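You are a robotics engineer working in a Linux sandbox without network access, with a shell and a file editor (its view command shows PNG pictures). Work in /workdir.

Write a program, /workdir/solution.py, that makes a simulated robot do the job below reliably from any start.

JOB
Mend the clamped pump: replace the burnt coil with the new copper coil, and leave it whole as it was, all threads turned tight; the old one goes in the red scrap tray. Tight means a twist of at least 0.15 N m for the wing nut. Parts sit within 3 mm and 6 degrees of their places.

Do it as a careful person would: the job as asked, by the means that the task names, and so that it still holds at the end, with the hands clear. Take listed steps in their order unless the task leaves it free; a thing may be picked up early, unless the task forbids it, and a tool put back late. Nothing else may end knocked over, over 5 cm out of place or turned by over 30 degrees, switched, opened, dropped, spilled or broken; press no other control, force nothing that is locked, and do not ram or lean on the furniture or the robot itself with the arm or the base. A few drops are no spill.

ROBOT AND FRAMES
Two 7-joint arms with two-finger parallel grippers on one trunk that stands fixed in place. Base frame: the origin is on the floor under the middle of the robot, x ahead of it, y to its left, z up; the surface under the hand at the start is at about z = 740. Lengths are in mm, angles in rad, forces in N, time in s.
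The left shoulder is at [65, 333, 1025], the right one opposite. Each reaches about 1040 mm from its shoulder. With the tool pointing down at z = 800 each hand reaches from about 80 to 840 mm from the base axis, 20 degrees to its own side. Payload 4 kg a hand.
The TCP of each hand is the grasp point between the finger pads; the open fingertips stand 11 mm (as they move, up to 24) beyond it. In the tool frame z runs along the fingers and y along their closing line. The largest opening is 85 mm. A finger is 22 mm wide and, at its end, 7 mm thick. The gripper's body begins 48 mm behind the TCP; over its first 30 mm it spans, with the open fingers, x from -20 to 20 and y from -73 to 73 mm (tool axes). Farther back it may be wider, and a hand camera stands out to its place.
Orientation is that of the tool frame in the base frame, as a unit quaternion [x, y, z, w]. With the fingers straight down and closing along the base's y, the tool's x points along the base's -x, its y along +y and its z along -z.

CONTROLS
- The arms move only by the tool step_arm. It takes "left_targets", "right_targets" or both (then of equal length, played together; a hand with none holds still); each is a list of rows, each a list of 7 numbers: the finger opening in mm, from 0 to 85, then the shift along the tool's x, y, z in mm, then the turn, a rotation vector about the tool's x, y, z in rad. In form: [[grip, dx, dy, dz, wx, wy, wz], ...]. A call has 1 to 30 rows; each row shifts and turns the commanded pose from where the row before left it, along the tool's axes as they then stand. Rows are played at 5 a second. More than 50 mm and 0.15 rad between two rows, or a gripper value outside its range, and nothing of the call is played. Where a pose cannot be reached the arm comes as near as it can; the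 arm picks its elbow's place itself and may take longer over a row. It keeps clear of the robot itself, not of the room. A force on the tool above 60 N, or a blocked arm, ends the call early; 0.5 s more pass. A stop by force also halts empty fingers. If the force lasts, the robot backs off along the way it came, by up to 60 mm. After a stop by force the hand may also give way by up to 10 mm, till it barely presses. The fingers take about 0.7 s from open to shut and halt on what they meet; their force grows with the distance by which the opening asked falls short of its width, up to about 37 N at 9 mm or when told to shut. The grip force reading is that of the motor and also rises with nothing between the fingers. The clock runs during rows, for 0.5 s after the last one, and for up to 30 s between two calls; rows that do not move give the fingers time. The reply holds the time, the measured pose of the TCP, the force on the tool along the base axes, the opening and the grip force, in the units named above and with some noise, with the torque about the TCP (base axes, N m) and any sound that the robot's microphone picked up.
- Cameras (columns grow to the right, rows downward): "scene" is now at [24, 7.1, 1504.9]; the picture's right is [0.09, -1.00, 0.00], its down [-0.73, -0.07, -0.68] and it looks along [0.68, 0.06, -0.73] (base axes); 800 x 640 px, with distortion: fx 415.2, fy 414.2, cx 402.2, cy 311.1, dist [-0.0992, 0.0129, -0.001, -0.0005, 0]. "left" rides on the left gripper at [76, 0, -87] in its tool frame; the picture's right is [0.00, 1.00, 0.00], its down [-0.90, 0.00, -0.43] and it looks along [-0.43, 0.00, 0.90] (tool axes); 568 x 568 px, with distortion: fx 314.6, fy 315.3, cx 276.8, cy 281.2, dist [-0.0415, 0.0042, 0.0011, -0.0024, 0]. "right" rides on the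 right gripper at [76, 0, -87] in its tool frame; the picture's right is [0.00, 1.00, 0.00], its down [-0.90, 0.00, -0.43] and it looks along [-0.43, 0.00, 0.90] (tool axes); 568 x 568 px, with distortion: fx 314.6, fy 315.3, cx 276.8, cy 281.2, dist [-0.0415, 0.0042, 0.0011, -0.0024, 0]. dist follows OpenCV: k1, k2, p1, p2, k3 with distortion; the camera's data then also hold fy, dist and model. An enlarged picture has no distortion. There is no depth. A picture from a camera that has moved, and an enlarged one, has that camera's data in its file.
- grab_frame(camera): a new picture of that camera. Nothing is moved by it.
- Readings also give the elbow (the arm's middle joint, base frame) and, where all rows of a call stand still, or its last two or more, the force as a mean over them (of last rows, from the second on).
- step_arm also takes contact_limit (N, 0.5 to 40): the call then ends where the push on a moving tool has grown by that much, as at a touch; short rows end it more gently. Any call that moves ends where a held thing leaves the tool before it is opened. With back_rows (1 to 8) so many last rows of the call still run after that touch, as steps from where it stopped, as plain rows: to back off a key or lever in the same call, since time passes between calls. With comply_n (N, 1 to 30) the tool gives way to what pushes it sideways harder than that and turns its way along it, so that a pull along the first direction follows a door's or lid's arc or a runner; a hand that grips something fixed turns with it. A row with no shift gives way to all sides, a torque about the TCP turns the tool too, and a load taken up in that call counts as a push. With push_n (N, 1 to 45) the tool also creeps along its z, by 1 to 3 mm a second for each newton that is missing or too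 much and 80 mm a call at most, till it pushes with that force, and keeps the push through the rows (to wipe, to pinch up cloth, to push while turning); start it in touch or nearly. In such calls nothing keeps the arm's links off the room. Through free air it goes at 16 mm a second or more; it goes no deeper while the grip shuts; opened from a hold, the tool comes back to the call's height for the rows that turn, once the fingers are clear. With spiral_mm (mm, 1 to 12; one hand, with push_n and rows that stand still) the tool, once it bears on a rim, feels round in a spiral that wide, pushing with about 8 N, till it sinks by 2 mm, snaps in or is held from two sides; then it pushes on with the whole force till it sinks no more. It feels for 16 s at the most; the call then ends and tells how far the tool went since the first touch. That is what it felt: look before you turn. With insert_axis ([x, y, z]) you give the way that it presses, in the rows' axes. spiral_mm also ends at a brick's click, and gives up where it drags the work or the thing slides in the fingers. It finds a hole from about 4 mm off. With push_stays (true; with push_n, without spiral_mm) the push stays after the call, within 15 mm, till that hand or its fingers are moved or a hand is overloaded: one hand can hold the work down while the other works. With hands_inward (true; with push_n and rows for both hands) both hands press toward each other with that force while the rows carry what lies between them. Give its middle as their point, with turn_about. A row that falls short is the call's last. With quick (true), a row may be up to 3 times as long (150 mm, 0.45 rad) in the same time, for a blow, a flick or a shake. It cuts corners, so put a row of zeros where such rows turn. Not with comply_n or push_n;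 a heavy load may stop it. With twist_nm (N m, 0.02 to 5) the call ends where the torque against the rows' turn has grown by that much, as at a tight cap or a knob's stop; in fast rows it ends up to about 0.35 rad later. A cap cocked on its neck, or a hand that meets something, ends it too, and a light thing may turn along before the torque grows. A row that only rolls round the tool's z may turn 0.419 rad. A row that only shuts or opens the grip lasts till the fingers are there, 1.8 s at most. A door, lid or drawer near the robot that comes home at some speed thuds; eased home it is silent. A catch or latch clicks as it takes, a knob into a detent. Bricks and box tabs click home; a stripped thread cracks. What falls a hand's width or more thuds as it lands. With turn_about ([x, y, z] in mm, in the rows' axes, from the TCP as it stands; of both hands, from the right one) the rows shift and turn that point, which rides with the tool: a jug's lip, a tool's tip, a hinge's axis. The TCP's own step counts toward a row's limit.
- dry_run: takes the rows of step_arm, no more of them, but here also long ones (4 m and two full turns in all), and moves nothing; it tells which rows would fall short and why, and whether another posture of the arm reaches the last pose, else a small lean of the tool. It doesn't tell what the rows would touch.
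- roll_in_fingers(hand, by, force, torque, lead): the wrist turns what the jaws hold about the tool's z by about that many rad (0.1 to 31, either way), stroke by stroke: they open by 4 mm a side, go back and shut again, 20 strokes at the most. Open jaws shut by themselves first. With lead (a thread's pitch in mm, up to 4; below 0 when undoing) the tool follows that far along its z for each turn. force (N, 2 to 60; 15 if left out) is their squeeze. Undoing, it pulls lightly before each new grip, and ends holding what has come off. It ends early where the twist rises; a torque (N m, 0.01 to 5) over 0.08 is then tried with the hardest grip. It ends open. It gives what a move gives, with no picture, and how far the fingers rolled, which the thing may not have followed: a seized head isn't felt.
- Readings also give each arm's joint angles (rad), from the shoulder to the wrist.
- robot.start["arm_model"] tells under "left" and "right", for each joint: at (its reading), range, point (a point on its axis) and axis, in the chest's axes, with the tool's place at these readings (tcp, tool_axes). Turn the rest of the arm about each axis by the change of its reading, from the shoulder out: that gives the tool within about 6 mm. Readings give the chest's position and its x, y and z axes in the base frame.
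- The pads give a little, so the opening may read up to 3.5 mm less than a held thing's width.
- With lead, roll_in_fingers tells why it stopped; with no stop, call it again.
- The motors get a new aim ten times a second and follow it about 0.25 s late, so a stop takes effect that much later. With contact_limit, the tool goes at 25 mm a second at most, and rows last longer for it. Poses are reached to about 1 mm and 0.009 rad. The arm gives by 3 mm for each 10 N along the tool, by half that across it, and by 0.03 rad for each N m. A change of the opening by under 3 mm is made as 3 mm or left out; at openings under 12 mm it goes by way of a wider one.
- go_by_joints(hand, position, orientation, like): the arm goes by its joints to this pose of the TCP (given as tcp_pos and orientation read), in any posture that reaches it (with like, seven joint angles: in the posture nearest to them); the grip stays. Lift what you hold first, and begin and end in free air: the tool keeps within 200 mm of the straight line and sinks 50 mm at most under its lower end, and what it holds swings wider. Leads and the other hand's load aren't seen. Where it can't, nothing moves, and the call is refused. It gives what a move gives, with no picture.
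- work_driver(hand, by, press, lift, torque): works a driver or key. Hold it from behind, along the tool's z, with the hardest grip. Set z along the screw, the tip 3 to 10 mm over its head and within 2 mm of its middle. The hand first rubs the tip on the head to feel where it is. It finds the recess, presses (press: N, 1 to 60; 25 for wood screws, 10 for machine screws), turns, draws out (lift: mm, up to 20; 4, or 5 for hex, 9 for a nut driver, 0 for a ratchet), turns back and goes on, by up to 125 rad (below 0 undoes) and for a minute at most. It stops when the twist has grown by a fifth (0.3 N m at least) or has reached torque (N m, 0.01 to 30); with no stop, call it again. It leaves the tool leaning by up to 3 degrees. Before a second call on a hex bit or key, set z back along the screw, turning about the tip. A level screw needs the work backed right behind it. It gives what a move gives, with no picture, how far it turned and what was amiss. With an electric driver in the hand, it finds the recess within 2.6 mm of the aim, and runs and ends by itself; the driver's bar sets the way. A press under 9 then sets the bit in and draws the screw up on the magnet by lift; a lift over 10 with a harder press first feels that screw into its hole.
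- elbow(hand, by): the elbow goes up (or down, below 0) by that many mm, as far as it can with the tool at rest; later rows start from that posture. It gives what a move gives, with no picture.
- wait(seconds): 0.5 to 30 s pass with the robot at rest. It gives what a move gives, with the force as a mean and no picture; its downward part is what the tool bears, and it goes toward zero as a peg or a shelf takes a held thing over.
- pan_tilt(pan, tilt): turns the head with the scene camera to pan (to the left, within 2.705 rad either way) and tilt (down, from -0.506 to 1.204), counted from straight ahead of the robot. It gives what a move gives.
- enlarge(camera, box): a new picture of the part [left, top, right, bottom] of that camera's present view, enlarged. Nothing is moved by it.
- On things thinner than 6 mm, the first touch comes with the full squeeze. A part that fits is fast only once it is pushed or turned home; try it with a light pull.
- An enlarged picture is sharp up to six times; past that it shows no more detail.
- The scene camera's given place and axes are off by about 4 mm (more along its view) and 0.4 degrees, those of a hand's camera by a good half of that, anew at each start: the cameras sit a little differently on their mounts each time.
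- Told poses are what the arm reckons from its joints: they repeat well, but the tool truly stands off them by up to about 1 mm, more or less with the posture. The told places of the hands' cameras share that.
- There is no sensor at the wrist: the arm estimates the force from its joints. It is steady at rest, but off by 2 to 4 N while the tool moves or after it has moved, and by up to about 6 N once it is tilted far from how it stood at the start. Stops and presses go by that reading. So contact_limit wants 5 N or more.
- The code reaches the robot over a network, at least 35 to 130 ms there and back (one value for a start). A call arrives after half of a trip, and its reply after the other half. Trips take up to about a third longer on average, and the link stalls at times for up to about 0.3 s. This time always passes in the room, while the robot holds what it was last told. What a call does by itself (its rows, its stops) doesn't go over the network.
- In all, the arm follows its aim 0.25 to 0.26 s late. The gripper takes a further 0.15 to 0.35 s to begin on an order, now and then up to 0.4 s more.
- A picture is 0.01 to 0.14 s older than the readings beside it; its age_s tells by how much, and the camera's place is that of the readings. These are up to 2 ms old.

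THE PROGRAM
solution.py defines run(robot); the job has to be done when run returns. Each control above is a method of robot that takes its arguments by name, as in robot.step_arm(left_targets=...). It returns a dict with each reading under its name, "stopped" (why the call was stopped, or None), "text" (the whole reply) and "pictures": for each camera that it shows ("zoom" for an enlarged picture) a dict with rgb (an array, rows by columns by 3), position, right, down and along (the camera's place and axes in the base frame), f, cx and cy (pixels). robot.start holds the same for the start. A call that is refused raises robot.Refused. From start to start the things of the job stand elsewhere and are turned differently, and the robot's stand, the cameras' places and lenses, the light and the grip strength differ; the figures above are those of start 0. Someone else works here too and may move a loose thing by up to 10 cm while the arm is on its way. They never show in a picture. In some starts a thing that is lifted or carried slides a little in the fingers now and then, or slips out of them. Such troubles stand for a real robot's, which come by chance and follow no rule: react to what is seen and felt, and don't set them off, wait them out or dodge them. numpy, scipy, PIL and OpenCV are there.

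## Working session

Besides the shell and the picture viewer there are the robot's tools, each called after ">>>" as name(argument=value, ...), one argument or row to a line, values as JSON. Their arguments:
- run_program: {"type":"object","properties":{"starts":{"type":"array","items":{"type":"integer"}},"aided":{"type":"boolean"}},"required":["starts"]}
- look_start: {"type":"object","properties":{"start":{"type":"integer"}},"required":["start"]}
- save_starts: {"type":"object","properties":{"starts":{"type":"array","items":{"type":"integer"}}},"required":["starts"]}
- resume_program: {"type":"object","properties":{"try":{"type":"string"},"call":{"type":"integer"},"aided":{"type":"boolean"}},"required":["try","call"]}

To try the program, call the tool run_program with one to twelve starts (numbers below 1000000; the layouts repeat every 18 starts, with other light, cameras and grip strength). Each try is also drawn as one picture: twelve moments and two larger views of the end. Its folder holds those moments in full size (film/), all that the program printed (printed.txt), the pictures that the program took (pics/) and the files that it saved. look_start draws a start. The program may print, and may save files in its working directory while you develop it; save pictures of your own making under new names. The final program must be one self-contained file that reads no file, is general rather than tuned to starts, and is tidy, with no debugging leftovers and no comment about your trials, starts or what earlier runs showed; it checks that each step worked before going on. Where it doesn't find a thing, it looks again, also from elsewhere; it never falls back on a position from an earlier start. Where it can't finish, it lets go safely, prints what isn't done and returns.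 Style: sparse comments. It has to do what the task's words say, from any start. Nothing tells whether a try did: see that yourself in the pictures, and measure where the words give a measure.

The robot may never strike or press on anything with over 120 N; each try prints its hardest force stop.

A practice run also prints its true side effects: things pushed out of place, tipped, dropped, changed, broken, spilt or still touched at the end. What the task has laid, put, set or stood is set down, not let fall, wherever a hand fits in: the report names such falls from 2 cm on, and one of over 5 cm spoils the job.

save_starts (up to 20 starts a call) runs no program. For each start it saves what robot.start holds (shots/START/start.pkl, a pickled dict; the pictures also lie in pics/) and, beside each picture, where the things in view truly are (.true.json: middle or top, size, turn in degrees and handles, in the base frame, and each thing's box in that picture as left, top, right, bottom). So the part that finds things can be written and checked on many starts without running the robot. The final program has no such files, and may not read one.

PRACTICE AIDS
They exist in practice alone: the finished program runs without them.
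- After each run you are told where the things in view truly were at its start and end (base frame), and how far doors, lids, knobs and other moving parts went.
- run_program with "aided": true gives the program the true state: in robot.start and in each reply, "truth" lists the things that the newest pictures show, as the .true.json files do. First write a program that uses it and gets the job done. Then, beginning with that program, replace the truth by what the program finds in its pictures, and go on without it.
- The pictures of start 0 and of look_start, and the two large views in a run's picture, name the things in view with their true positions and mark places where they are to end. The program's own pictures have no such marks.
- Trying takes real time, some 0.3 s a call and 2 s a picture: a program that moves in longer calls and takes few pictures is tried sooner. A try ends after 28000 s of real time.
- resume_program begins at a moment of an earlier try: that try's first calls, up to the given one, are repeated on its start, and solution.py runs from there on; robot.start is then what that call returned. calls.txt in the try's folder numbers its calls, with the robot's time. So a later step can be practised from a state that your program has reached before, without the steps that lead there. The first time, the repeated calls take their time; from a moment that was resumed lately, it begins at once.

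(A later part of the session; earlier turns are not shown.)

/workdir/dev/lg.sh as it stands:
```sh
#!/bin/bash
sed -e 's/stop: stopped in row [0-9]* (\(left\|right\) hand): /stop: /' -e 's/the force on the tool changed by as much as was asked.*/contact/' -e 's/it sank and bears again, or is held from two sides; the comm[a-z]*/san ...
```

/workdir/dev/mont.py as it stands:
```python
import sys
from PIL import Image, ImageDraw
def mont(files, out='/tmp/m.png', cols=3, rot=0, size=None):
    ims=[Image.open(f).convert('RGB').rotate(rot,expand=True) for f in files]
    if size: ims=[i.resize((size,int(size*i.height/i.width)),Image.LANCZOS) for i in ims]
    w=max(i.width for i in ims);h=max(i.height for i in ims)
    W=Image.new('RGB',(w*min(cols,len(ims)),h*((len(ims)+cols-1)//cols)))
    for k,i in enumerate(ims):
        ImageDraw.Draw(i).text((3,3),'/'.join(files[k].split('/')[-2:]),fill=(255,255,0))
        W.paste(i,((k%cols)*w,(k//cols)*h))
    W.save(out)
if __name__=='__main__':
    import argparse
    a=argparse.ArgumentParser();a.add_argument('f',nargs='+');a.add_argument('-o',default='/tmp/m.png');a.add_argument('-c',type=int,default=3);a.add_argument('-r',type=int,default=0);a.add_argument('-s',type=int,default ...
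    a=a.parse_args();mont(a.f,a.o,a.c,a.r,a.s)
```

```bash
cd /workdir/runs/011_start9; ls v0* | tr '\n' ' ' | cut -c1-900; python3 ../../dev/mont.py v0029.jpg v0222.jpg v0227.jpg v0426.jpg v0436.jpg v0446.jpg -c 3 -s 480 -o /tmp/m.png; ../../dev/lg.sh 011 | awk 'NR>47 && NR<62'; ../../dev/lg.sh 011 | awk 'NR>283' | head -70 | cut -c1-150
```

```text
v0004.jpg v0005.jpg v0006.jpg v0008.jpg v0010.jpg v0016.jpg v0019.jpg v0022.jpg v0025.jpg v0029.jpg v0119.jpg v0126.jpg v0131.jpg v0135.jpg v0222.jpg v0227.jpg v0232.jpg v0239.jpg v0244.jpg v0249.jpg v0257.jpg v0262.jpg v0267.jpg v0275.jpg v0280.jpg v0287.jpg v0295.jpg v0300.jpg v0305.jpg v0315.jpg v0316.jpg v0324.jpg v0329.jpg v0338.jpg v0348.jpg v0354.jpg v0366.jpg v0374.jpg v0378.jpg v0388.jpg v0398.jpg v0402.jpg v0412.jpg v0422.jpg v0426.jpg v0436.jpg v0446.jpg v0456.jpg v0457.jpg v0458.jpg v0459.jpg v0460.jpg v0469.jpg v0487.jpg v0496.jpg v0500.jpg v0511.jpg v0512.jpg v0513.jpg v0523.jpg v0533.jpg v0542.jpg v0566.jpg 
 114 209.3 comes_off left -> True [668.2 46.8 903.1]
 115 210.5 set_down left bench
 119 215.7 match NUT 0.54 (tint 0.43) [562.6 -32.2 773.2] y-0.5 l15.0
 119 215.7 look_at_load left -> True slid [ 1.2 0.1 -7.2] [ 0.1 -14.9 0.9] [562.6 -32.2 773.2] y-0.5 l15.0 TRUE [570.0, -33.0] foot 764.0 y0.0 t0
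 121 218.4 stop: contact
 121 218.4 lower left 5 -> gap 8.2 off [-0.1 0.2] TRUE [578.0, -33.0] foot 738.0 y1.0 t15
 122 219.8 stop: contact
 122 219.8 lower left 9 -> gap 8.1 off [-0.1 -0.1] TRUE [578.0, -33.0] foot 738.0 y1.0 t15
Trying again: something lies where the wing nut was to go.
 122 219.8 set_down left bench
 126 227.2 match NUT 0.59 (tint 0.54) [707.1 262.4 757. ] y-0.2 l0.6
 126 227.2 look_at_load left -> True slid [-3.7 0.3 -0.9] [ 0.2 -15.5 1. ] [707.1 262.4 757. ] y-0.2 l0.6 TRUE [719.0, 262.0] foot 754.0 y1.0 t15
 128 230.2 stop: contact
 128 230.2 lower left 5 -> gap 1.4 off [-0.1 -0.3] TRUE [722.0, 261.0] foot 738.0 y1.0 t15
 458 725.6 look_at_load left -> False slid [ 7.1 -1. -9.3] [ -0.1 -25.9 0.2] [667.9 48.4 875.8] y71.9 l0.3 TRUE [672.0, 57.0] foot 862.0 y72.0 t25
Trying again: the wing nut does not show well in the fingers.
 458 725.6 start_thread left
 459 725.6 match NUT 0.31 (tint 0.21) [668.9 50.5 867.3] y72.1 l18.0
 459 725.6 look_at_load left -> False slid [ 7.1 -1. -9.3] [ -0.1 -25.9 0.2] [667.9 48.4 875.8] y71.9 l0.3 TRUE [672.0, 57.0] foot 862.0 y72.0 t25
Trying again: the wing nut does not show well in the fingers.
 459 725.6 start_thread left
 460 725.6 match NUT 0.34 (tint 0.17) [668.9 50.4 868.2] y72.1 l17.7
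 460 725.6 look_at_load left -> True slid [-4.6 -0.6 -4.6] [-0. -8.4 -0.1] [668.9 50.4 868.2] y72.1 l17.7 TRUE [672.0, 57.0] foot 862.0 y72.0 t25
 461 725.6 refit_pump left -> [667.1 101.4 739.3] y-0.2 l0.0
 465 731.3 stop: contact
 465 731.3 lower left 5 -> gap 4.1 off [-0.5 0.7] TRUE [670.0, 58.0] foot 863.0 y72.0 t8
 466 737.4 stop: sank [': [-9.1, -5.7, -5.7]']
 466 737.4 feel_in left -> gap -1.6 off [-10.1 -4.8] TRUE [661.0, 52.0] foot 857.0 y72.0 t8
Trying again: a wing nut missed its stud.
 467 738.6 start_thread left
 469 739.5 match NUT 0.36 (tint 0.15) [667.8 49.8 872.2] y72.8 l14.7
 469 739.5 look_at_load left -> True slid [-12.4 -0.3 0.2] [-0. 6.4 -0.4] [667.8 49.8 872.2] y72.8 l14.7 TRUE [671.0, 57.0] foot 873.0 y72.0 t8
 470 739.5 refit_pump left -> [667.3 100.6 739.3] y-0.2 l0.0
 472 743.1 stop: contact
 472 743.1 lower left 5 -> gap -0.2 off [0.2 0.9] TRUE [671.0, 58.0] foot 861.0 y72.0 t7
 473 748.4 turn_nut left 3.141592653589793 0.2 -> 5.60 w 3.2 Mz 0.11 [675.2 59.2 892.9] TRUE [675.0, 55.0] foot 857.0 y253.0 t6
 474 749.6 comes_off left -> False [675.1 59. 893.2]
 474 749.6 tighten left wing nut
Trying again: the fingers missed the wing nut.
 481 761.4 deliver wing nut seat
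 481 761.4 plan wing nut -> 8 ('left', 'w', 3.2, 'tool', ([-0., 0., -1.]), ([ 0.7, 0.7, -0. ]))
 484 768.5 take left wing nut
 487 771.9 match NUT 0.71 (tint 0.85) [556.6 227.7 739.3] y44.1 l0.0
 487 771.9 look left wing nut -> True [556.6 227.7 739.3] y44.1 l0.0 TRUE [558.0, 227.0] foot 740.0 y225.0 t0
 491 778.4 shut_on left wing nut -> 3.2 [556.5 227.7 774.5] j [ 0.3 0.8 0.2 1.6 -0.2 0.7 -0.8] TRUE [558.0, 228.0] foot 740.0 y224.0 t1
 492 779.7 stop: the held thing left the tool; the commanded pose is now the 
Trying again: the wing nut slipped out of the fingers.
 492 779.7 search wing nut
 496 783.1 match NUT 0.79 (tint 0.90) [555.3 227.9 739.3] y45.1 l0.0
 496 783.1 plan wing nut -> 8 ('left', 'w', 3.2, 'tool', ([-0., 0., -1.]), ([0.7, 0.7, 0. ]))
 496 783.1 take left wing nut
 500 788.4 match NUT 0.74 (tint 0.85) [556. 228. 739.3] y44.9 l0.0
 500 788.4 look left wing nut -> True [556. 228. 739.3] y44.9 l0.0 TRUE [557.0, 228.0] foot 740.0 y225.0 t0
 506 796.4 shut_on left wing nut -> 3.2 [555.5 228. 773.9] j [ 0.3 0.8 0.2 1.6 -0.2 0.7 -0.8] TRUE [557.0, 228.0] foot 740.0 y225.0 t1
 507 797.8 start_thread left
 511 802.6 match NUT 0.19 (tint 0.02) [664.9 142.5 875.2] y80.1 l12.3
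 511 802.6 look_at_load left -> False slid [0. 0. 0.] [0. 0. 0.] [667.2 154. 876.1] y80.9 l0.4 TRUE [668.0, 155.0] foot 878.0 y261.0 t1
Trying again: the wing nut does not show well in the fingers.
 511 802.6 start_thread left
 512 802.6 match NUT 0.23 (tint 0.13) [664.7 142.9 880.7] y81.0 l15.9
 512 802.6 look_at_load left -> False slid [0. 0. 0.] [0. 0. 0.] [667.2 154. 876.1] y80.9 l0.4 TRUE [668.0, 155.0] foot 878.0 y261.0 t1
Trying again: the wing nut does not show well in the fingers.
 512 802.6 start_thread left
 513 802.6 match NUT 0.48 (tint 0.28) [667.3 157.8 881.7] y80.2 l0.3
 513 802.6 look_at_load left -> True slid [ 3.7 -0.7 -5.5] [-0.3 0.1 0.7] [667.3 157.8 881.7] y80.2 l0.3 TRUE [668.0, 155.0] foot 878.0 y261.0 t1
 514 802.6 refit_pump left -> [667. 100.5 739.3] y-0.2 l0.0
 519 808.1 stop: contact
 519 808.1 lower left 5 -> gap 8.4 off [-0.2 -0.5] TRUE [667.0, 150.0] foot 868.0 y262.0 t0
 520 816.9 stop: sank [': [0.5, 2.9, -4.1]']
 520 816.9 feel_in left -> gap 4.2 off [0.3 2.5] TRUE [668.0, 153.0] foot 864.0 y262.0 t0
Trying again: a wing nut missed its stud.
 521 818.1 start_thread left
 523 818.9 match NUT 0.36 (tint 0.15) [666.1 144.1 880.4] y81.4 l0.4
 523 818.9 look_at_load left -> True slid [-6.3 -0.6 -8.7] [ 0. 0.1 -0.1] [666.1 144.1 880.4] y81.4 l0.4 TRUE [668.0, 151.0] foot 873.0 y261.0 t1
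 524 818.9 refit_pump left -> [667.2 100.2 739.3] y-0.2 l0.0
 529 823.9 stop: contact
 529 823.9 lower left 5 -> gap 11.3 off [ 0.2 -0.2] TRUE [670.0, 160.0] foot 868.0 y260.0 t0
 530 829.6 stop: sank [': [4.2, 3.4, -9.9]']
 530 829.6 feel_in left -> gap 1.4 off [4.7 3.3] TRUE [674.0, 163.0] foot 858.0 y260.0 t0
Trying again: a wing nut missed its stud.
 531 830.8 start_thread left
 533 831.5 match NUT 0.62 (tint 0.41) [666.3 148.3 882.2] y81.1 l10.7
 533 831.5 look_at_load left -> True slid [-18.1 -0.5 -14.4] [-0.2 11. -0.1] [666.3 148.3 882.2] y81.1 l10.7 TRUE [669.0, 160.0] foot 869.0 y261.0 t0
 534 831.5 refit_pump left -> [667. 100.3 739.3] y-0.2 l0.0
```

View /tmp/m.png

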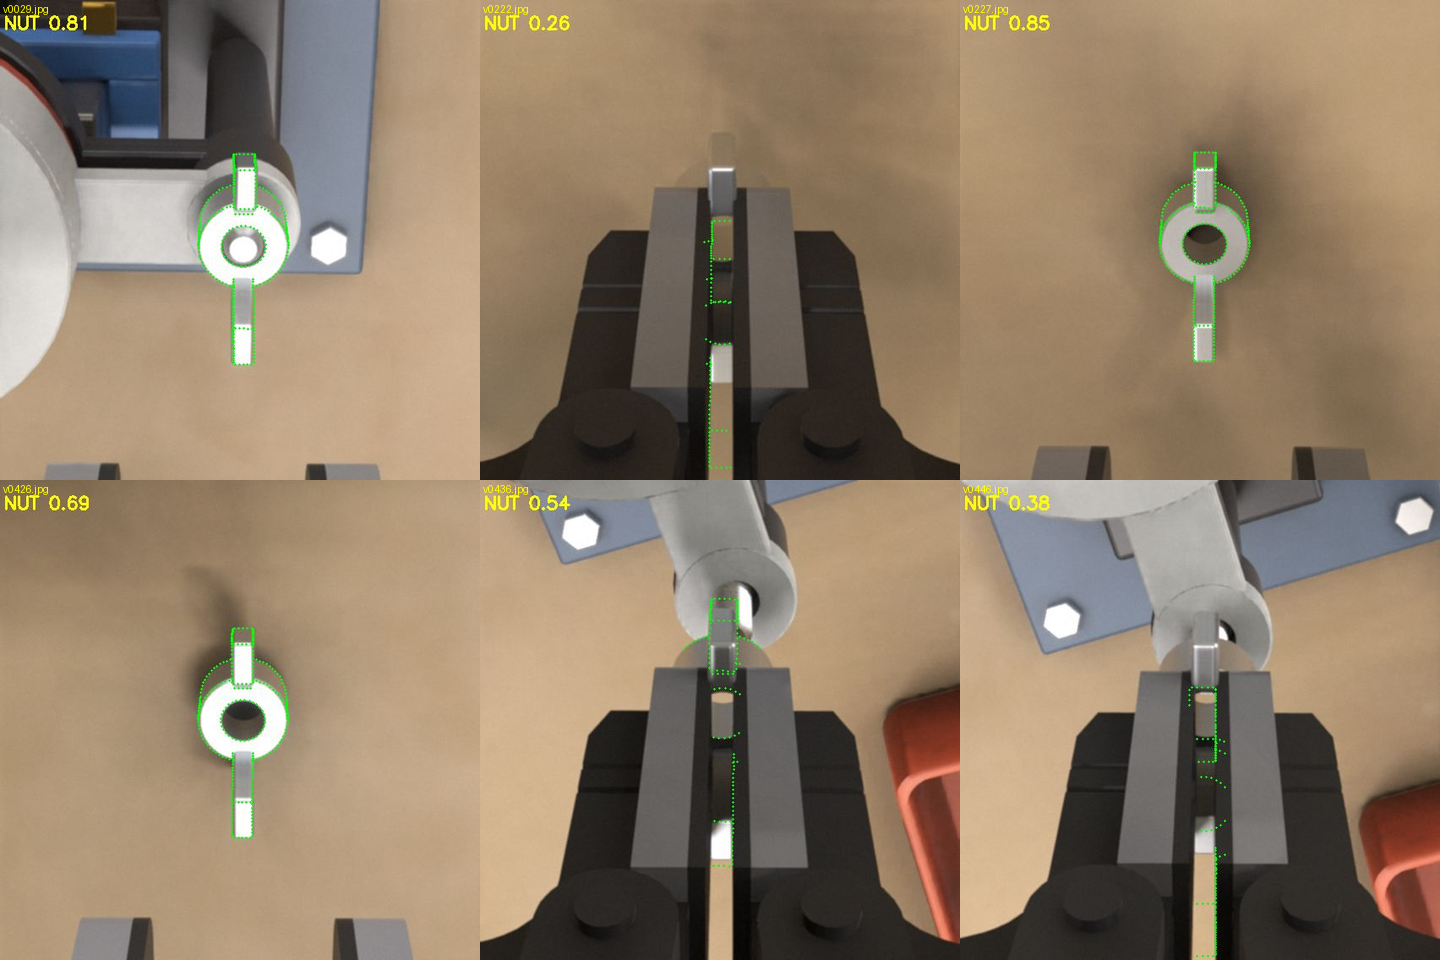

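```bash
cd /workdir; wc -l src/*; cat src/1_shapes.py src/2_vision.py
```

```text
  246 src/1_shapes.py
  276 src/2_vision.py
  143 src/3_arm.py
  619 src/4_job.py
 1284 total
"""Replace the burnt coil of the clamped pump.

Things are found by fitting wire models of them to enlarged camera pictures.
Poses are 4x4 matrices in mm; a part's origin is the middle of its underside.
"""
import copy
import functools

import cv2
import numpy as np
from scipy.spatial.transform import Rotation

PI = np.pi
X, Y, Z = np.eye(3)
inv = np.linalg.inv
norm = np.linalg.norm


# ---------------------------------------------------------------- geometry

def unit(v):
    return v / np.maximum(norm(v, axis=-1, keepdims=True), 1e-9)


def wrap(angle):
    return (angle + PI) % (2 * PI) - PI


def turn(vector):
    return Rotation.from_rotvec(vector).as_matrix()


def rotvec(matrix):
    return Rotation.from_matrix(matrix[:3, :3]).as_rotvec()


def frame(point=(0, 0, 0), axes=np.eye(3)):
    pose = np.eye(4)
    pose[:3, :3], pose[:3, 3] = axes, point
    return pose


def apply(pose, points):
    return np.asarray(points, float) @ pose[:3, :3].T + pose[:3, 3]


def raised(pose, height):
    return frame(Z * height) @ pose


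def nudged(pose, shift, spin, centre):
    """The pose turned about a point, then shifted, both in base axes."""
    return frame(centre + shift, turn(spin)) @ frame(-centre) @ pose


def spun(pose, angle, axis=Z):
    return nudged(pose, 0, axis * angle, pose[:3, 3])


def apart(a, b):
    """The level distance of two poses."""
    return norm(a[:2, 3] - b[:2, 3])


def angle_about(axis, a, b):
    return np.arctan2(axis @ np.cross(a, b), a @ b)


def downward(yaw, pitch=0.0):
    """Tool axes with the fingers down; at no yaw they close along y."""
    return turn(Z * yaw) @ turn(Y * pitch) @ np.diag([-1.0, 1.0, -1.0])


def heading(pose):
    return np.arctan2(pose[1, 0] - pose[0, 1], pose[0, 0] + pose[1, 1])


def lean(pose):
    return np.arccos(np.clip(pose[2, 2], -1, 1))


def grid(reach, step, u=X, v=Y):
    ticks = np.arange(-np.ceil(reach / step), np.ceil(reach / step) + 1) * step
    a, b = (m.ravel() for m in np.meshgrid(ticks, ticks))
    keep = np.hypot(a, b) <= reach + step / 2
    return np.outer(a[keep], u) + np.outer(b[keep], v)


# ------------------------------------------------------------------ shapes

class Prism:
    """A convex outline drawn out along z; a hole has rims but no body."""

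    def __init__(self, outline, z0, z1, tint=None, hole=False):
        a = np.array(outline, float)
        if np.sum(a[:, 0] * np.roll(a[:, 1], -1) - a[:, 1] * np.roll(a[:, 0], -1)) < 0:
            a = a[::-1]
        b, count = np.roll(a, -1, 0), len(a)
        side = unit(np.c_[b[:, 1] - a[:, 1], a[:, 0] - b[:, 0], np.zeros(count)])
        up = np.tile(Z, (count, 1))
        a0, b0, a1, b1 = (np.c_[q, np.full(count, z)] for z in (z0, z1) for q in (a, b))
        self.tint, self.hole = tint, hole
        self.normals = np.r_[side, [Z, -Z]]
        self.offsets = np.r_[np.sum(side * a0, 1), z1, -z0]
        # An edge is its two ends and the normals of its two faces.
        if hole:
            edges = [(a1, b1, up, up), (a0, b0, -up, -up)]
        else:
            edges = [(a1, b1, side, up), (a0, b0, side, -up), (a0, a1, side, np.roll(side, 1, 0))]
        self.edges = np.concatenate(edges, 1)

    def at(self, pose):
        other = copy.copy(self)
        other.normals = self.normals @ pose[:3, :3].T
        other.offsets = self.offsets + other.normals @ pose[:3, 3]
        other.edges = self.edges @ pose[:3, :3].T
        other.edges[:2] += pose[:3, 3]
        return other


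def box(x, y, half_x, half_y, z0, z1, tint=None, hole=False, corner=0):
    arc = np.linspace(0, PI / 2, 5 if corner else 1)
    outline = [(x + sx * (half_x - corner + corner * np.cos(t)), y + sy * (half_y - corner + corner * np.sin(t)))
               for sx, sy in ((1, 1), (-1, 1), (-1, -1), (1, -1)) for t in arc[::sx * sy]]
    return Prism(outline, z0, z1, tint, hole)


def disc(x, y, radius, z0, z1, tint=None, hole=False, sides=None):
    sides = sides or (16 if radius < 5 else 24 if radius < 12 else 40)
    t = np.arange(sides) * 2 * PI / sides
    radius *= 1 + (PI / sides) ** 2 / 3
    return Prism(np.c_[x + radius * np.cos(t), y + radius * np.sin(t)], z0, z1, tint, hole)


class Shape:
    """Prisms that form one rigid thing, with points along their edges."""

    def __init__(self, prisms, spacing=1.5):
        self.prisms = prisms
        self.solids = [p for p in prisms if not p.hole]
        a, b, first, second = np.concatenate([p.edges for p in prisms], 1)
        counts = np.maximum(1, np.round(norm(b - a, axis=1) / spacing)).astype(int)
        i = np.repeat(np.arange(len(a)), counts)
        t = np.concatenate([(np.arange(c) + 0.5) / c for c in counts])[:, None]
        points = a[i] + t * (b - a)[i]
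        buried = sum(((points @ s.normals.T - s.offsets).max(1) < -0.3) for s in self.solids) > 0
        order = np.random.default_rng(0).permutation(np.flatnonzero(~buried))
        i = i[order]
        self.points, self.tangents = points[order], unit(b - a)[i]
        self.faces = first[i], second[i]
        bend = np.sum(first[i] * second[i], 1)
        self.rounded = (bend > 0.9) & (bend < 0.9999)
        self.middle = (a.min(0) + a.max(0)) / 2
        self.radius = norm(a - self.middle, axis=1).max()

    def entry(self, origins, rays, slack=0.2):
        """For each solid, at which multiple of its ray each line enters it."""
        found = []
        for solid in self.solids:
            rate = rays @ solid.normals.T
            rate[np.abs(rate) < 1e-9] = 1e-9
            t = (solid.offsets - slack - origins @ solid.normals.T) / rate
            near = np.where(rate < 0, t, 0).max(1).clip(0)
            found.append(np.where(near < np.where(rate > 0, t, np.inf).min(1), near, np.inf))
        return np.array(found)

    def hides(self, points, eye):
        return self.entry(points, eye - points).min(0) < 1

    def facing(self, eye, most):
        """Indices of the edge points that show from a place."""
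        first, second = (np.sum((eye - self.points) * n, 1) > 0 for n in self.faces)
        i = np.flatnonzero(np.where(self.rounded, first != second, first | second))[:most]
        return i[~self.hides(self.points[i], eye)]

    def gap(self, points):
        """Roughly, the least distance of the points from the body."""
        return min((points @ s.normals.T - s.offsets).max(1).min() for s in self.solids)


def joined(members):
    return Shape([p.at(pose) for shape, pose in members for p in shape.prisms], 2.0)


BOTH = (-1, 1)
ACROSS_X = frame(axes=np.c_[Y, Z, X])
ACROSS_Y = frame(axes=np.c_[X, Z, -Y])
STUD_Y, STUD_TOP, LEG_Y, LEG_TOP = 53.0, 127.0, 21.0, 90.0

STAND = Shape(
    [box(0, 0, 54.8, 84.8, 0, 9.5, 'blue'), box(0, 0, 25.9, 62.4, 9.5, 23.5), box(0, 0, 16.8, 2, 23.5, 62)]
    + [disc(46 * s, 76 * t, 4.45, 9.5, 12.6, sides=6) for s in BOTH for t in BOTH]
    + [p for s in BOTH for p in (disc(0, STUD_Y * s, 6.35, 23.5, 96), disc(0, STUD_Y * s, 2.85, 96, 126.6),
                                 box(0, LEG_Y * s, 8.85, 6.75, 23.5, 89.7))], 2.0)


def coil_shape(flange, wire):
    return Shape([box(0, 0, 19, 17, 0, 1.8, flange), box(0, 0, 19, 17, 36.2, 38, flange),
                  box(0, 0, 17.5, 15.6, 1.8, 36.2, wire, corner=6), box(0, 0, 9.4, 7.45, 0, 38, hole=True)], 1.0)


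COIL, BURNT_COIL = coil_shape('pale', 'red'), coil_shape('dark', 'dark')
BRIDGE = Shape(
    [box(0, 0, 16.95, 37.9, 0, 8.9, 'blue')]
    + [p for s in BOTH for p in (box(0, LEG_Y * s, 9.7, 7.8, 0, 8.9, hole=True), box(0, 27 * s, 23, 3, 4.2, 4.8))], 1.0)
HOUSING = Shape(
    [disc(0, 0, 13.2, 0, 23.5, 'dark'), disc(0, 0, 27.8, 23.5, 31.3, 'dark'), box(0, 0, 6.9, 47, 23.5, 30.7, 'dark'),
     disc(0, 0, 26.45, 31.3, 39), disc(0, 0, 21.15, 31.3, 39, hole=True), disc(0, 0, 5.8, 38, 52.2, 'pale')]
    + [p for s in BOTH for p in (disc(0, STUD_Y * s, 8.9, 23.5, 39, 'dark'),
                                 disc(0, STUD_Y * s, 3.35, 23.5, 39, hole=True))])
COVER = Shape(
    [disc(0, 0, 28, 0, 21.8, 'pale'), disc(0, 0, 13.9, 21.8, 46, 'pale'), disc(0, 0, 15.2, 39.5, 41.5, 'pale'),
     disc(0, 0, 10.8, 0, 46, hole=True), box(0, 0, 7, 48, 0, 5.7, 'pale'),
     disc(0, 10.7, 8.5, -56, -20, 'pale').at(ACROSS_X)]
    + [p for s in BOTH for p in (disc(0, STUD_Y * s, 9, 0, 5.7, 'pale'), disc(0, STUD_Y * s, 3.4, 0, 5.7, hole=True))])
NUT = Shape(
    [disc(0, 0, 6.7, 0, 9, 'pale'), disc(0, 0, 3.3, 0, 9, hole=True)]
    + [Prism([(5.1 * s, 2.5), (14 * s, 7.6), (15.15 * s, 18), (9.3 * s, 18), (5.1 * s, 9)], -1.5, 1.5).at(ACROSS_Y)
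       for s in BOTH], 0.6)
TRAY_FLOOR = 4.0
TRAY = Shape([box(0, 0, 65, 50, 2, 34.3, 'red', corner=8), box(0, 0, 62.4, 47.4, 2, 34.3, hole=True, corner=6)], 2.5)
TRAY_WALLS = Shape([box(0, 0, 65, 50, 0, TRAY_FLOOR)]
                   + [p for s in BOTH for p in (box(63 * s, 0, 2, 50, 0, 35), box(0, 48 * s, 65, 2, 0, 35))], 5.0)


def fingertip(opening):
    """How far the fingertips stand beyond the TCP; they swing out as they shut."""
    return np.sqrt(57.5 ** 2 - (opening / 2 - 5.7) ** 2) - 33


@functools.lru_cache(None)
def hand_shape(opening, whole=True):
    """The gripper in the tool frame; whole, with its camera and the wrist."""
    tip, half = fingertip(opening), opening / 2
    prisms = [box(0, 0, 20, 37, -100, -48 if whole else -58)]
    if whole:
        prisms += [disc(0, 0, 42, -140, -78, sides=16), disc(0, 0, 48, -300, -140, sides=16),
                   box(80, 0, 22, 20, -120, -76), box(50, 0, 25, 48, -185, -140)]
    for s in BOTH:
        finger = [(half + 7, tip - 8), (half + 12, tip - 12), (half + 18, tip - 40), (half + 31, tip - 55),
                  (half + 31, tip - 68), (half + 1, tip - 55), (half + 1, tip - 37)]
        link = [(half + 1, tip - 42), (half + 12, tip - 42), (half + 31, -80), (7, -80)]
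        prisms += [box(0, s * (half + 3.5), 11, 3.5, tip - 37.5, tip),
                   Prism(np.array(finger) * [s, 1], -13.5, 13.5).at(ACROSS_X),
                   Prism(np.array(link) * [s, 1], -20, 20).at(ACROSS_X)]
    return Shape(prisms, 5.0)


# ------------------------------------------------------------------ vision

def chroma(rgb):
    """Redness, blueness and lightness of colours."""
    r, g, b = np.moveaxis(rgb.astype(np.float32) + 4, -1, 0)
    return np.log(r / g), np.log(b / g), g


def tinted(rgb, tint):
    redness, blueness, light = chroma(rgb)
    if tint == 'red':
        return (redness > 0.36) & (light > 20)
    if tint == 'blue':
        return (blueness - redness > 0.03) & (redness < 0.06) & (blueness > -0.04)
    if tint == 'pale':
        return (redness - blueness < 0.3) & (redness > -0.1) & (blueness < 0.1) & (light > 70)
    return (light < 60) | ((light < 150) & (redness - blueness < 0.3))


def camera_pose(picture):
    return frame(picture['position'], np.c_[picture['right'], picture['down'], picture['along']])


class Shot:
    """An undistorted picture, its camera, and the known things that may hide others."""

    def __init__(self, picture, mount, blockers=()):
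        self.rgb = np.asarray(picture['rgb'])
        self.f, self.centre = picture['f'], np.array([picture['cx'], picture['cy']])
        self.told = camera_pose(picture)
        self.pose = self.told @ mount
        self.blockers = list(blockers)
        self.size = np.array(self.rgb.shape[1::-1])
        self.tone = np.sqrt(self.rgb.astype(np.float32) * 255)
        self.smooth = cv2.GaussianBlur(self.tone, (0, 0), 1.0)

    @property
    def eye(self):
        return self.pose[:3, 3]

    def project(self, points):
        local = apply(inv(self.pose), points)
        return self.centre + self.f * local[..., :2] / np.maximum(local[..., 2:], 1)

    def rays(self, uv):
        return np.c_[(uv - self.centre) / self.f, np.ones(len(uv))] @ self.pose[:3, :3].T

    def inside(self, uv, border=3):
        return ((uv >= border) & (uv < self.size - border)).all(-1)

    def scale(self, point):
        """Pixels to the mm at a point."""
        return self.f / max((point - self.eye) @ self.pose[:3, 2], 10)

    def sample(self, image, uv):
        uv = uv.astype(np.float32)
        return cv2.remap(image, uv[..., 0], uv[..., 1], cv2.INTER_LINEAR, borderMode=cv2.BORDER_REPLICATE)

    def blocked(self, points, others=()):
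        hidden = np.zeros(len(points), bool)
        for shape, pose in [*self.blockers, *others]:
            back = inv(pose)
            hidden |= shape.hides(apply(back, points), apply(back, self.eye))
        return hidden

    def outline(self, shape, pose, others=(), most=1500):
        """The visible edge points of a thing, their pixels and the edges' normals there."""
        i = shape.facing(apply(inv(pose), self.eye), most)
        points, tangents = apply(pose, shape.points[i]), shape.tangents[i] @ pose[:3, :3].T
        uv = self.project(points)
        along = self.project(points + 0.1 * tangents) - uv
        keep = self.inside(uv) & ~self.blocked(points, others)
        keep &= norm(along, axis=1) > 0.02 * self.scale(apply(pose, shape.middle))
        return points[keep], uv[keep], unit(along[keep])[:, ::-1] * [1, -1]

    def edges_near(self, uv, normals, reach):
        """How far along each normal an edge lies, and how clear it is (0 to 1)."""
        steps = np.arange(-np.ceil(reach) - 1, np.ceil(reach) + 1.1, 0.5)
        line = uv[:, None] + steps[:, None] * normals[:, None]
        tangents = normals[:, None, ::-1] * [1, -1]
        left, mid, right = (self.sample(self.smooth, line + a * tangents) for a in (-1.5, 0, 1.5))
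        profile = (left + mid + right) / 3
        across = norm(profile[:, 2:] - profile[:, :-2], axis=2)
        lengthwise = norm(right - left, axis=2)[:, 2:-2] / 3
        inner, steps = across[:, 1:-1], steps[2:-2]
        peak = (inner >= across[:, 2:]) & (inner > across[:, :-2]) & (inner > 2 * lengthwise) & (inner > 2.5)
        merit = peak * np.minimum(inner, 20) * np.exp(-(1.3 * steps / reach) ** 2)
        i, j = np.arange(len(uv)), merit.argmax(1)
        a, b, c = across[i, j], across[i, j + 1], across[i, j + 2]
        offset = steps[j] + np.clip(0.25 * (a - c) / np.minimum(a - 2 * b + c, -1e-6), -0.5, 0.5)
        return offset, peak[i, j] * np.minimum(b / 10, 1)

    def edge_maps(self, shrink):
        """How much each pixel of a shrunk copy looks like an edge, for eight directions."""
        small = cv2.resize(self.tone, None, fx=shrink, fy=shrink, interpolation=cv2.INTER_AREA)
        small = cv2.GaussianBlur(small, (0, 0), 0.7)
        gx, gy = (cv2.Sobel(small, cv2.CV_32F, a, 1 - a) / 8 for a in (1, 0))
        total = (gx * gx + gy * gy).sum(2) + 1e-6
        maps = []
        for angle in np.arange(8) * PI / 8:
            energy = ((np.cos(angle) * gx + np.sin(angle) * gy) ** 2).sum(2).astype(np.float32)
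            response = energy / (energy + 25) * (energy / total) ** 4
            response = (response + cv2.dilate(response, np.ones((3, 3)))) / 2
            maps.append(np.pad(response - 0.6 * cv2.GaussianBlur(response, (0, 0), 6), 1))
        return np.array(maps)

    def tint_share(self, shape, pose, others=()):
        """The share of a thing's visible surface that has the colour it should."""
        middle = apply(pose, shape.middle)
        uv = self.project(middle) + grid(1, 0.06)[:, :2] * shape.radius * self.scale(middle)
        uv = uv[self.inside(uv)]
        if not len(uv):
            return 0.0
        rays, back = self.rays(uv), inv(pose)
        t = shape.entry(apply(back, self.eye)[None], rays @ back[:3, :3].T, 0.6)
        hit = np.flatnonzero(np.isfinite(t.min(0)))
        hit = hit[~self.blocked(self.eye + rays[hit] * t.min(0)[hit, None], others)]
        tints = np.array([s.tint or '' for s in shape.solids])[t.argmin(0)[hit]]
        rgb = self.rgb[uv[hit, 1].astype(int), uv[hit, 0].astype(int)]
        good = sum(tinted(rgb[tints == name], name).sum() for name in set(tints) - {''})
        return good / (np.sum(tints != '') + 3)


def scan(shot, shape, poses, shifts, step, others=(), keep=4):
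    """The best few of all the poses at all the shifts, judged by the picture's edges."""
    shrink = min(1.0, 1.6 / (step * shot.scale(apply(poses[0], shape.middle))))
    maps = shot.edge_maps(shrink)
    rows, cols = maps.shape[1:]
    moves = (shifts @ shot.pose[:3, :3]).astype(np.float32)
    found = []
    for pose in poses:
        points, _, normals = shot.outline(shape, pose, others, 320)
        if len(points) < 12:
            continue
        way = np.round(np.arctan2(normals[:, 1], normals[:, 0]) * 8 / PI).astype(int) % 8
        x, y, z = (apply(inv(shot.pose), points).astype(np.float32)[:, None] + moves).transpose(2, 0, 1)
        u, v = (np.clip(a / z * (shot.f * shrink) + np.float32((c + 0.5) * shrink + 1), 0, top - 1).astype(np.int32)
                for a, c, top in ((x, shot.centre[0], cols), (y, shot.centre[1], rows)))
        score = maps[way[:, None], v, u].sum(0) / (len(points) + 20)
        found.append((score.max(), frame(shifts[score.argmax()]) @ pose))
    best = []
    for _, pose in sorted(found, key=lambda item: -item[0]):
        probe = shape.points[:30]
        if all(norm(apply(pose, probe) - apply(other, probe), axis=1).mean() > 1.5 * step for other in best):
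            best.append(pose)
            if len(best) == keep:
                break
    return best


def pull(shot, shape, pose, reach, others=()):
    """Edge points, their misfit in pixels, its weight, and its change with a shift of the point."""
    points, uv, normals = shot.outline(shape, pose, others)
    if not len(points):
        return points, np.zeros(0), np.zeros(0), points
    reach = max(2.0, reach * shot.scale(apply(pose, shape.middle)))
    offset, clarity = shot.edges_near(uv, normals, reach)
    x, y, z = apply(inv(shot.pose), points).T
    slope = np.c_[normals, -(normals[:, 0] * x + normals[:, 1] * y) / z] * (shot.f / z)[:, None]
    return points, offset, clarity / (1 + (2.5 * offset / reach) ** 2) / 9, slope @ shot.pose[:3, :3].T


def refine(shot, shape, pose, play, reach, others=(), axes=np.eye(3)):
    """Fit a pose to the edges; play is how freely it may shift and turn along the axes."""
    spread = np.kron(np.eye(2), axes) * np.asarray(play, float)
    start, centre, state = pose, apply(pose, shape.middle), np.zeros(6)
    for share in (1, 0.8, 0.6, 0.4, 0.3, 0.2):
        points, offset, weight, slope = pull(shot, shape, pose, reach * share, others)
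        rate = np.c_[slope, np.cross(points - apply(pose, shape.middle), slope)] @ spread
        state += np.linalg.solve(rate.T @ (rate * weight[:, None]) + np.eye(6), rate.T @ (weight * offset) - state)
        pose = nudged(start, *np.split(spread @ state, 2), centre)
    return pose


def agreement(shot, shape, pose, others=()):
    """The share of a thing's edges that the picture shows where the pose puts them."""
    _, uv, normals = shot.outline(shape, pose, others)
    if not len(uv):
        return 0.0
    near = max(1.2, 0.35 * shot.scale(apply(pose, shape.middle)))
    offset, clarity = shot.edges_near(uv, normals, 1.5 * near)
    return np.sum(np.minimum(2 * clarity, 1) * (np.abs(offset) < near)) / (len(uv) + 20)


def match(shot, shape, poses, shifts, step, play, others=(), axes=np.eye(3), keep=4):
    """The merit and the pose of the best fit of a thing near the poses."""
    best = (0.0, poses[0])
    for pose in scan(shot, shape, poses, shifts, step, others, keep):
        pose = refine(shot, shape, pose, play, 1.5 * step, others, axes)
        merit = agreement(shot, shape, pose, others) * min(1.0, 0.3 + 1.4 * shot.tint_share(shape, pose, others))
        if merit > best[0]:
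            best = (merit, pose)
    return best


def calibrate(shots, shape, pose):
    """Fit a hand camera's mount and a thing's pose to several shots of the thing."""
    spread = np.r_[2.5, 2.5, 3.5, [0.005] * 3, 8, 8, 3, 0.0005, 0.0005, 0.03, [0.4] * 3 * len(shots)]
    state, start, mount = np.zeros(len(spread)), pose, np.eye(4)
    for reach in (5, 4, 3, 3, 2.5, 2, 1.5, 1.5, 1, 1, 0.7, 0.5, 0.4):
        stiffness, force = np.eye(len(state)), -state
        for k, shot in enumerate(shots):
            points, offset, weight, slope = pull(shot, shape, pose, reach)
            rate = np.zeros((len(points), len(state)))
            rate[:, :3] = -slope @ shot.pose[:3, :3]
            rate[:, 3:6] = -np.cross(points - shot.eye, slope) @ shot.pose[:3, :3]
            rate[:, 6:12] = np.c_[slope, np.cross(points - pose[:3, 3], slope)]
            rate[:, 12 + 3 * k:15 + 3 * k] = -slope
            rate *= spread
            stiffness = stiffness + rate.T @ (rate * weight[:, None])
            force = force + rate.T @ (weight * offset)
        state = state + np.linalg.solve(stiffness, force)
        value = np.split(state * spread, len(state) // 3)
        mount, pose = frame(value[0], turn(value[1])), nudged(start, value[2], value[3], start[:3, 3])
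        for shot, sag in zip(shots, value[4:]):
            shot.pose = frame(sag) @ shot.told @ mount
    return mount, pose


class Plan:
    """A picture redrawn as a view of the bench from above."""

    CELL = 2.5
    POINTS = np.stack(np.meshgrid(np.arange(150, 950, CELL), np.arange(-650, 750, CELL), indexing='ij'), -1)

    def __init__(self, shot, height):
        uv = shot.project(np.dstack([self.POINTS, np.full(self.POINTS.shape[:2], height)]))
        self.shown = shot.inside(uv)
        self.rgb = shot.sample(cv2.GaussianBlur(shot.rgb, (0, 0), 0.8), uv)

    def patches(self, mask, size, least):
        """The middles of the places where the mask is dense, the densest first."""
        cells = max(3, int(size / self.CELL) | 1)
        density = cv2.GaussianBlur((mask & self.shown).astype(np.float32), (0, 0), cells / 3)
        peaks = (density >= cv2.dilate(density, np.ones((cells, cells)))) & (density > least)
        places = []
        for place in self.POINTS[peaks][np.argsort(-density[peaks])]:
            if all(norm(place - other) > size / 2 for other in places):
                places.append(place)
        return places

    def bare(self, around):
        """Where nothing but the bench top shows."""
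        redness, blueness, light = chroma(cv2.GaussianBlur(self.rgb, (0, 0), 1.0))
        near = self.shown & (norm(self.POINTS - around[:2], axis=2) < 350) & (redness > 0.05)
        plain = self.shown & (light > 0.45 * np.median(light[near]))
        for channel, slack in ((redness, 0.09), (blueness, 0.11)):
            plain &= np.abs(channel - np.median(channel[near])) < slack
        shade = np.log(light)
        return plain & (np.abs(shade - cv2.GaussianBlur(shade, (0, 0), 3.0)) < 0.06)


class Camera:
    """One of the robot's cameras; its mount is the error of the place that it is told to have."""

    def __init__(self, robot, name):
        picture = robot.start['pictures'][name]
        self.robot, self.name = robot, name
        self.f, self.centre = picture['f'], np.array([picture['cx'], picture['cy']])
        self.size = np.array(np.shape(picture['rgb'])[1::-1])
        self.pose, self.mount = camera_pose(picture), np.eye(4)

    def shot(self, point=None, radius=None, blockers=()):
        """The whole view, or the part of it around a point."""
        corner, size = np.zeros(2), self.size
        if point is not None:
            local = apply(inv(self.pose @ self.mount), point)
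            scale = self.f / max(local[2], 30)
            size = np.full(2, np.clip(2 * radius * scale, self.size.min() / 6, self.size.min()))
            corner = np.clip(self.centre + scale * local[:2] - size / 2, 0, self.size - size)
        reply = self.robot.enlarge(camera=self.name, box=[int(v) for v in (*corner, *(corner + size))])
        shot = Shot(reply['pictures']['zoom'], self.mount, blockers)
        self.pose = shot.told
        return shot
```

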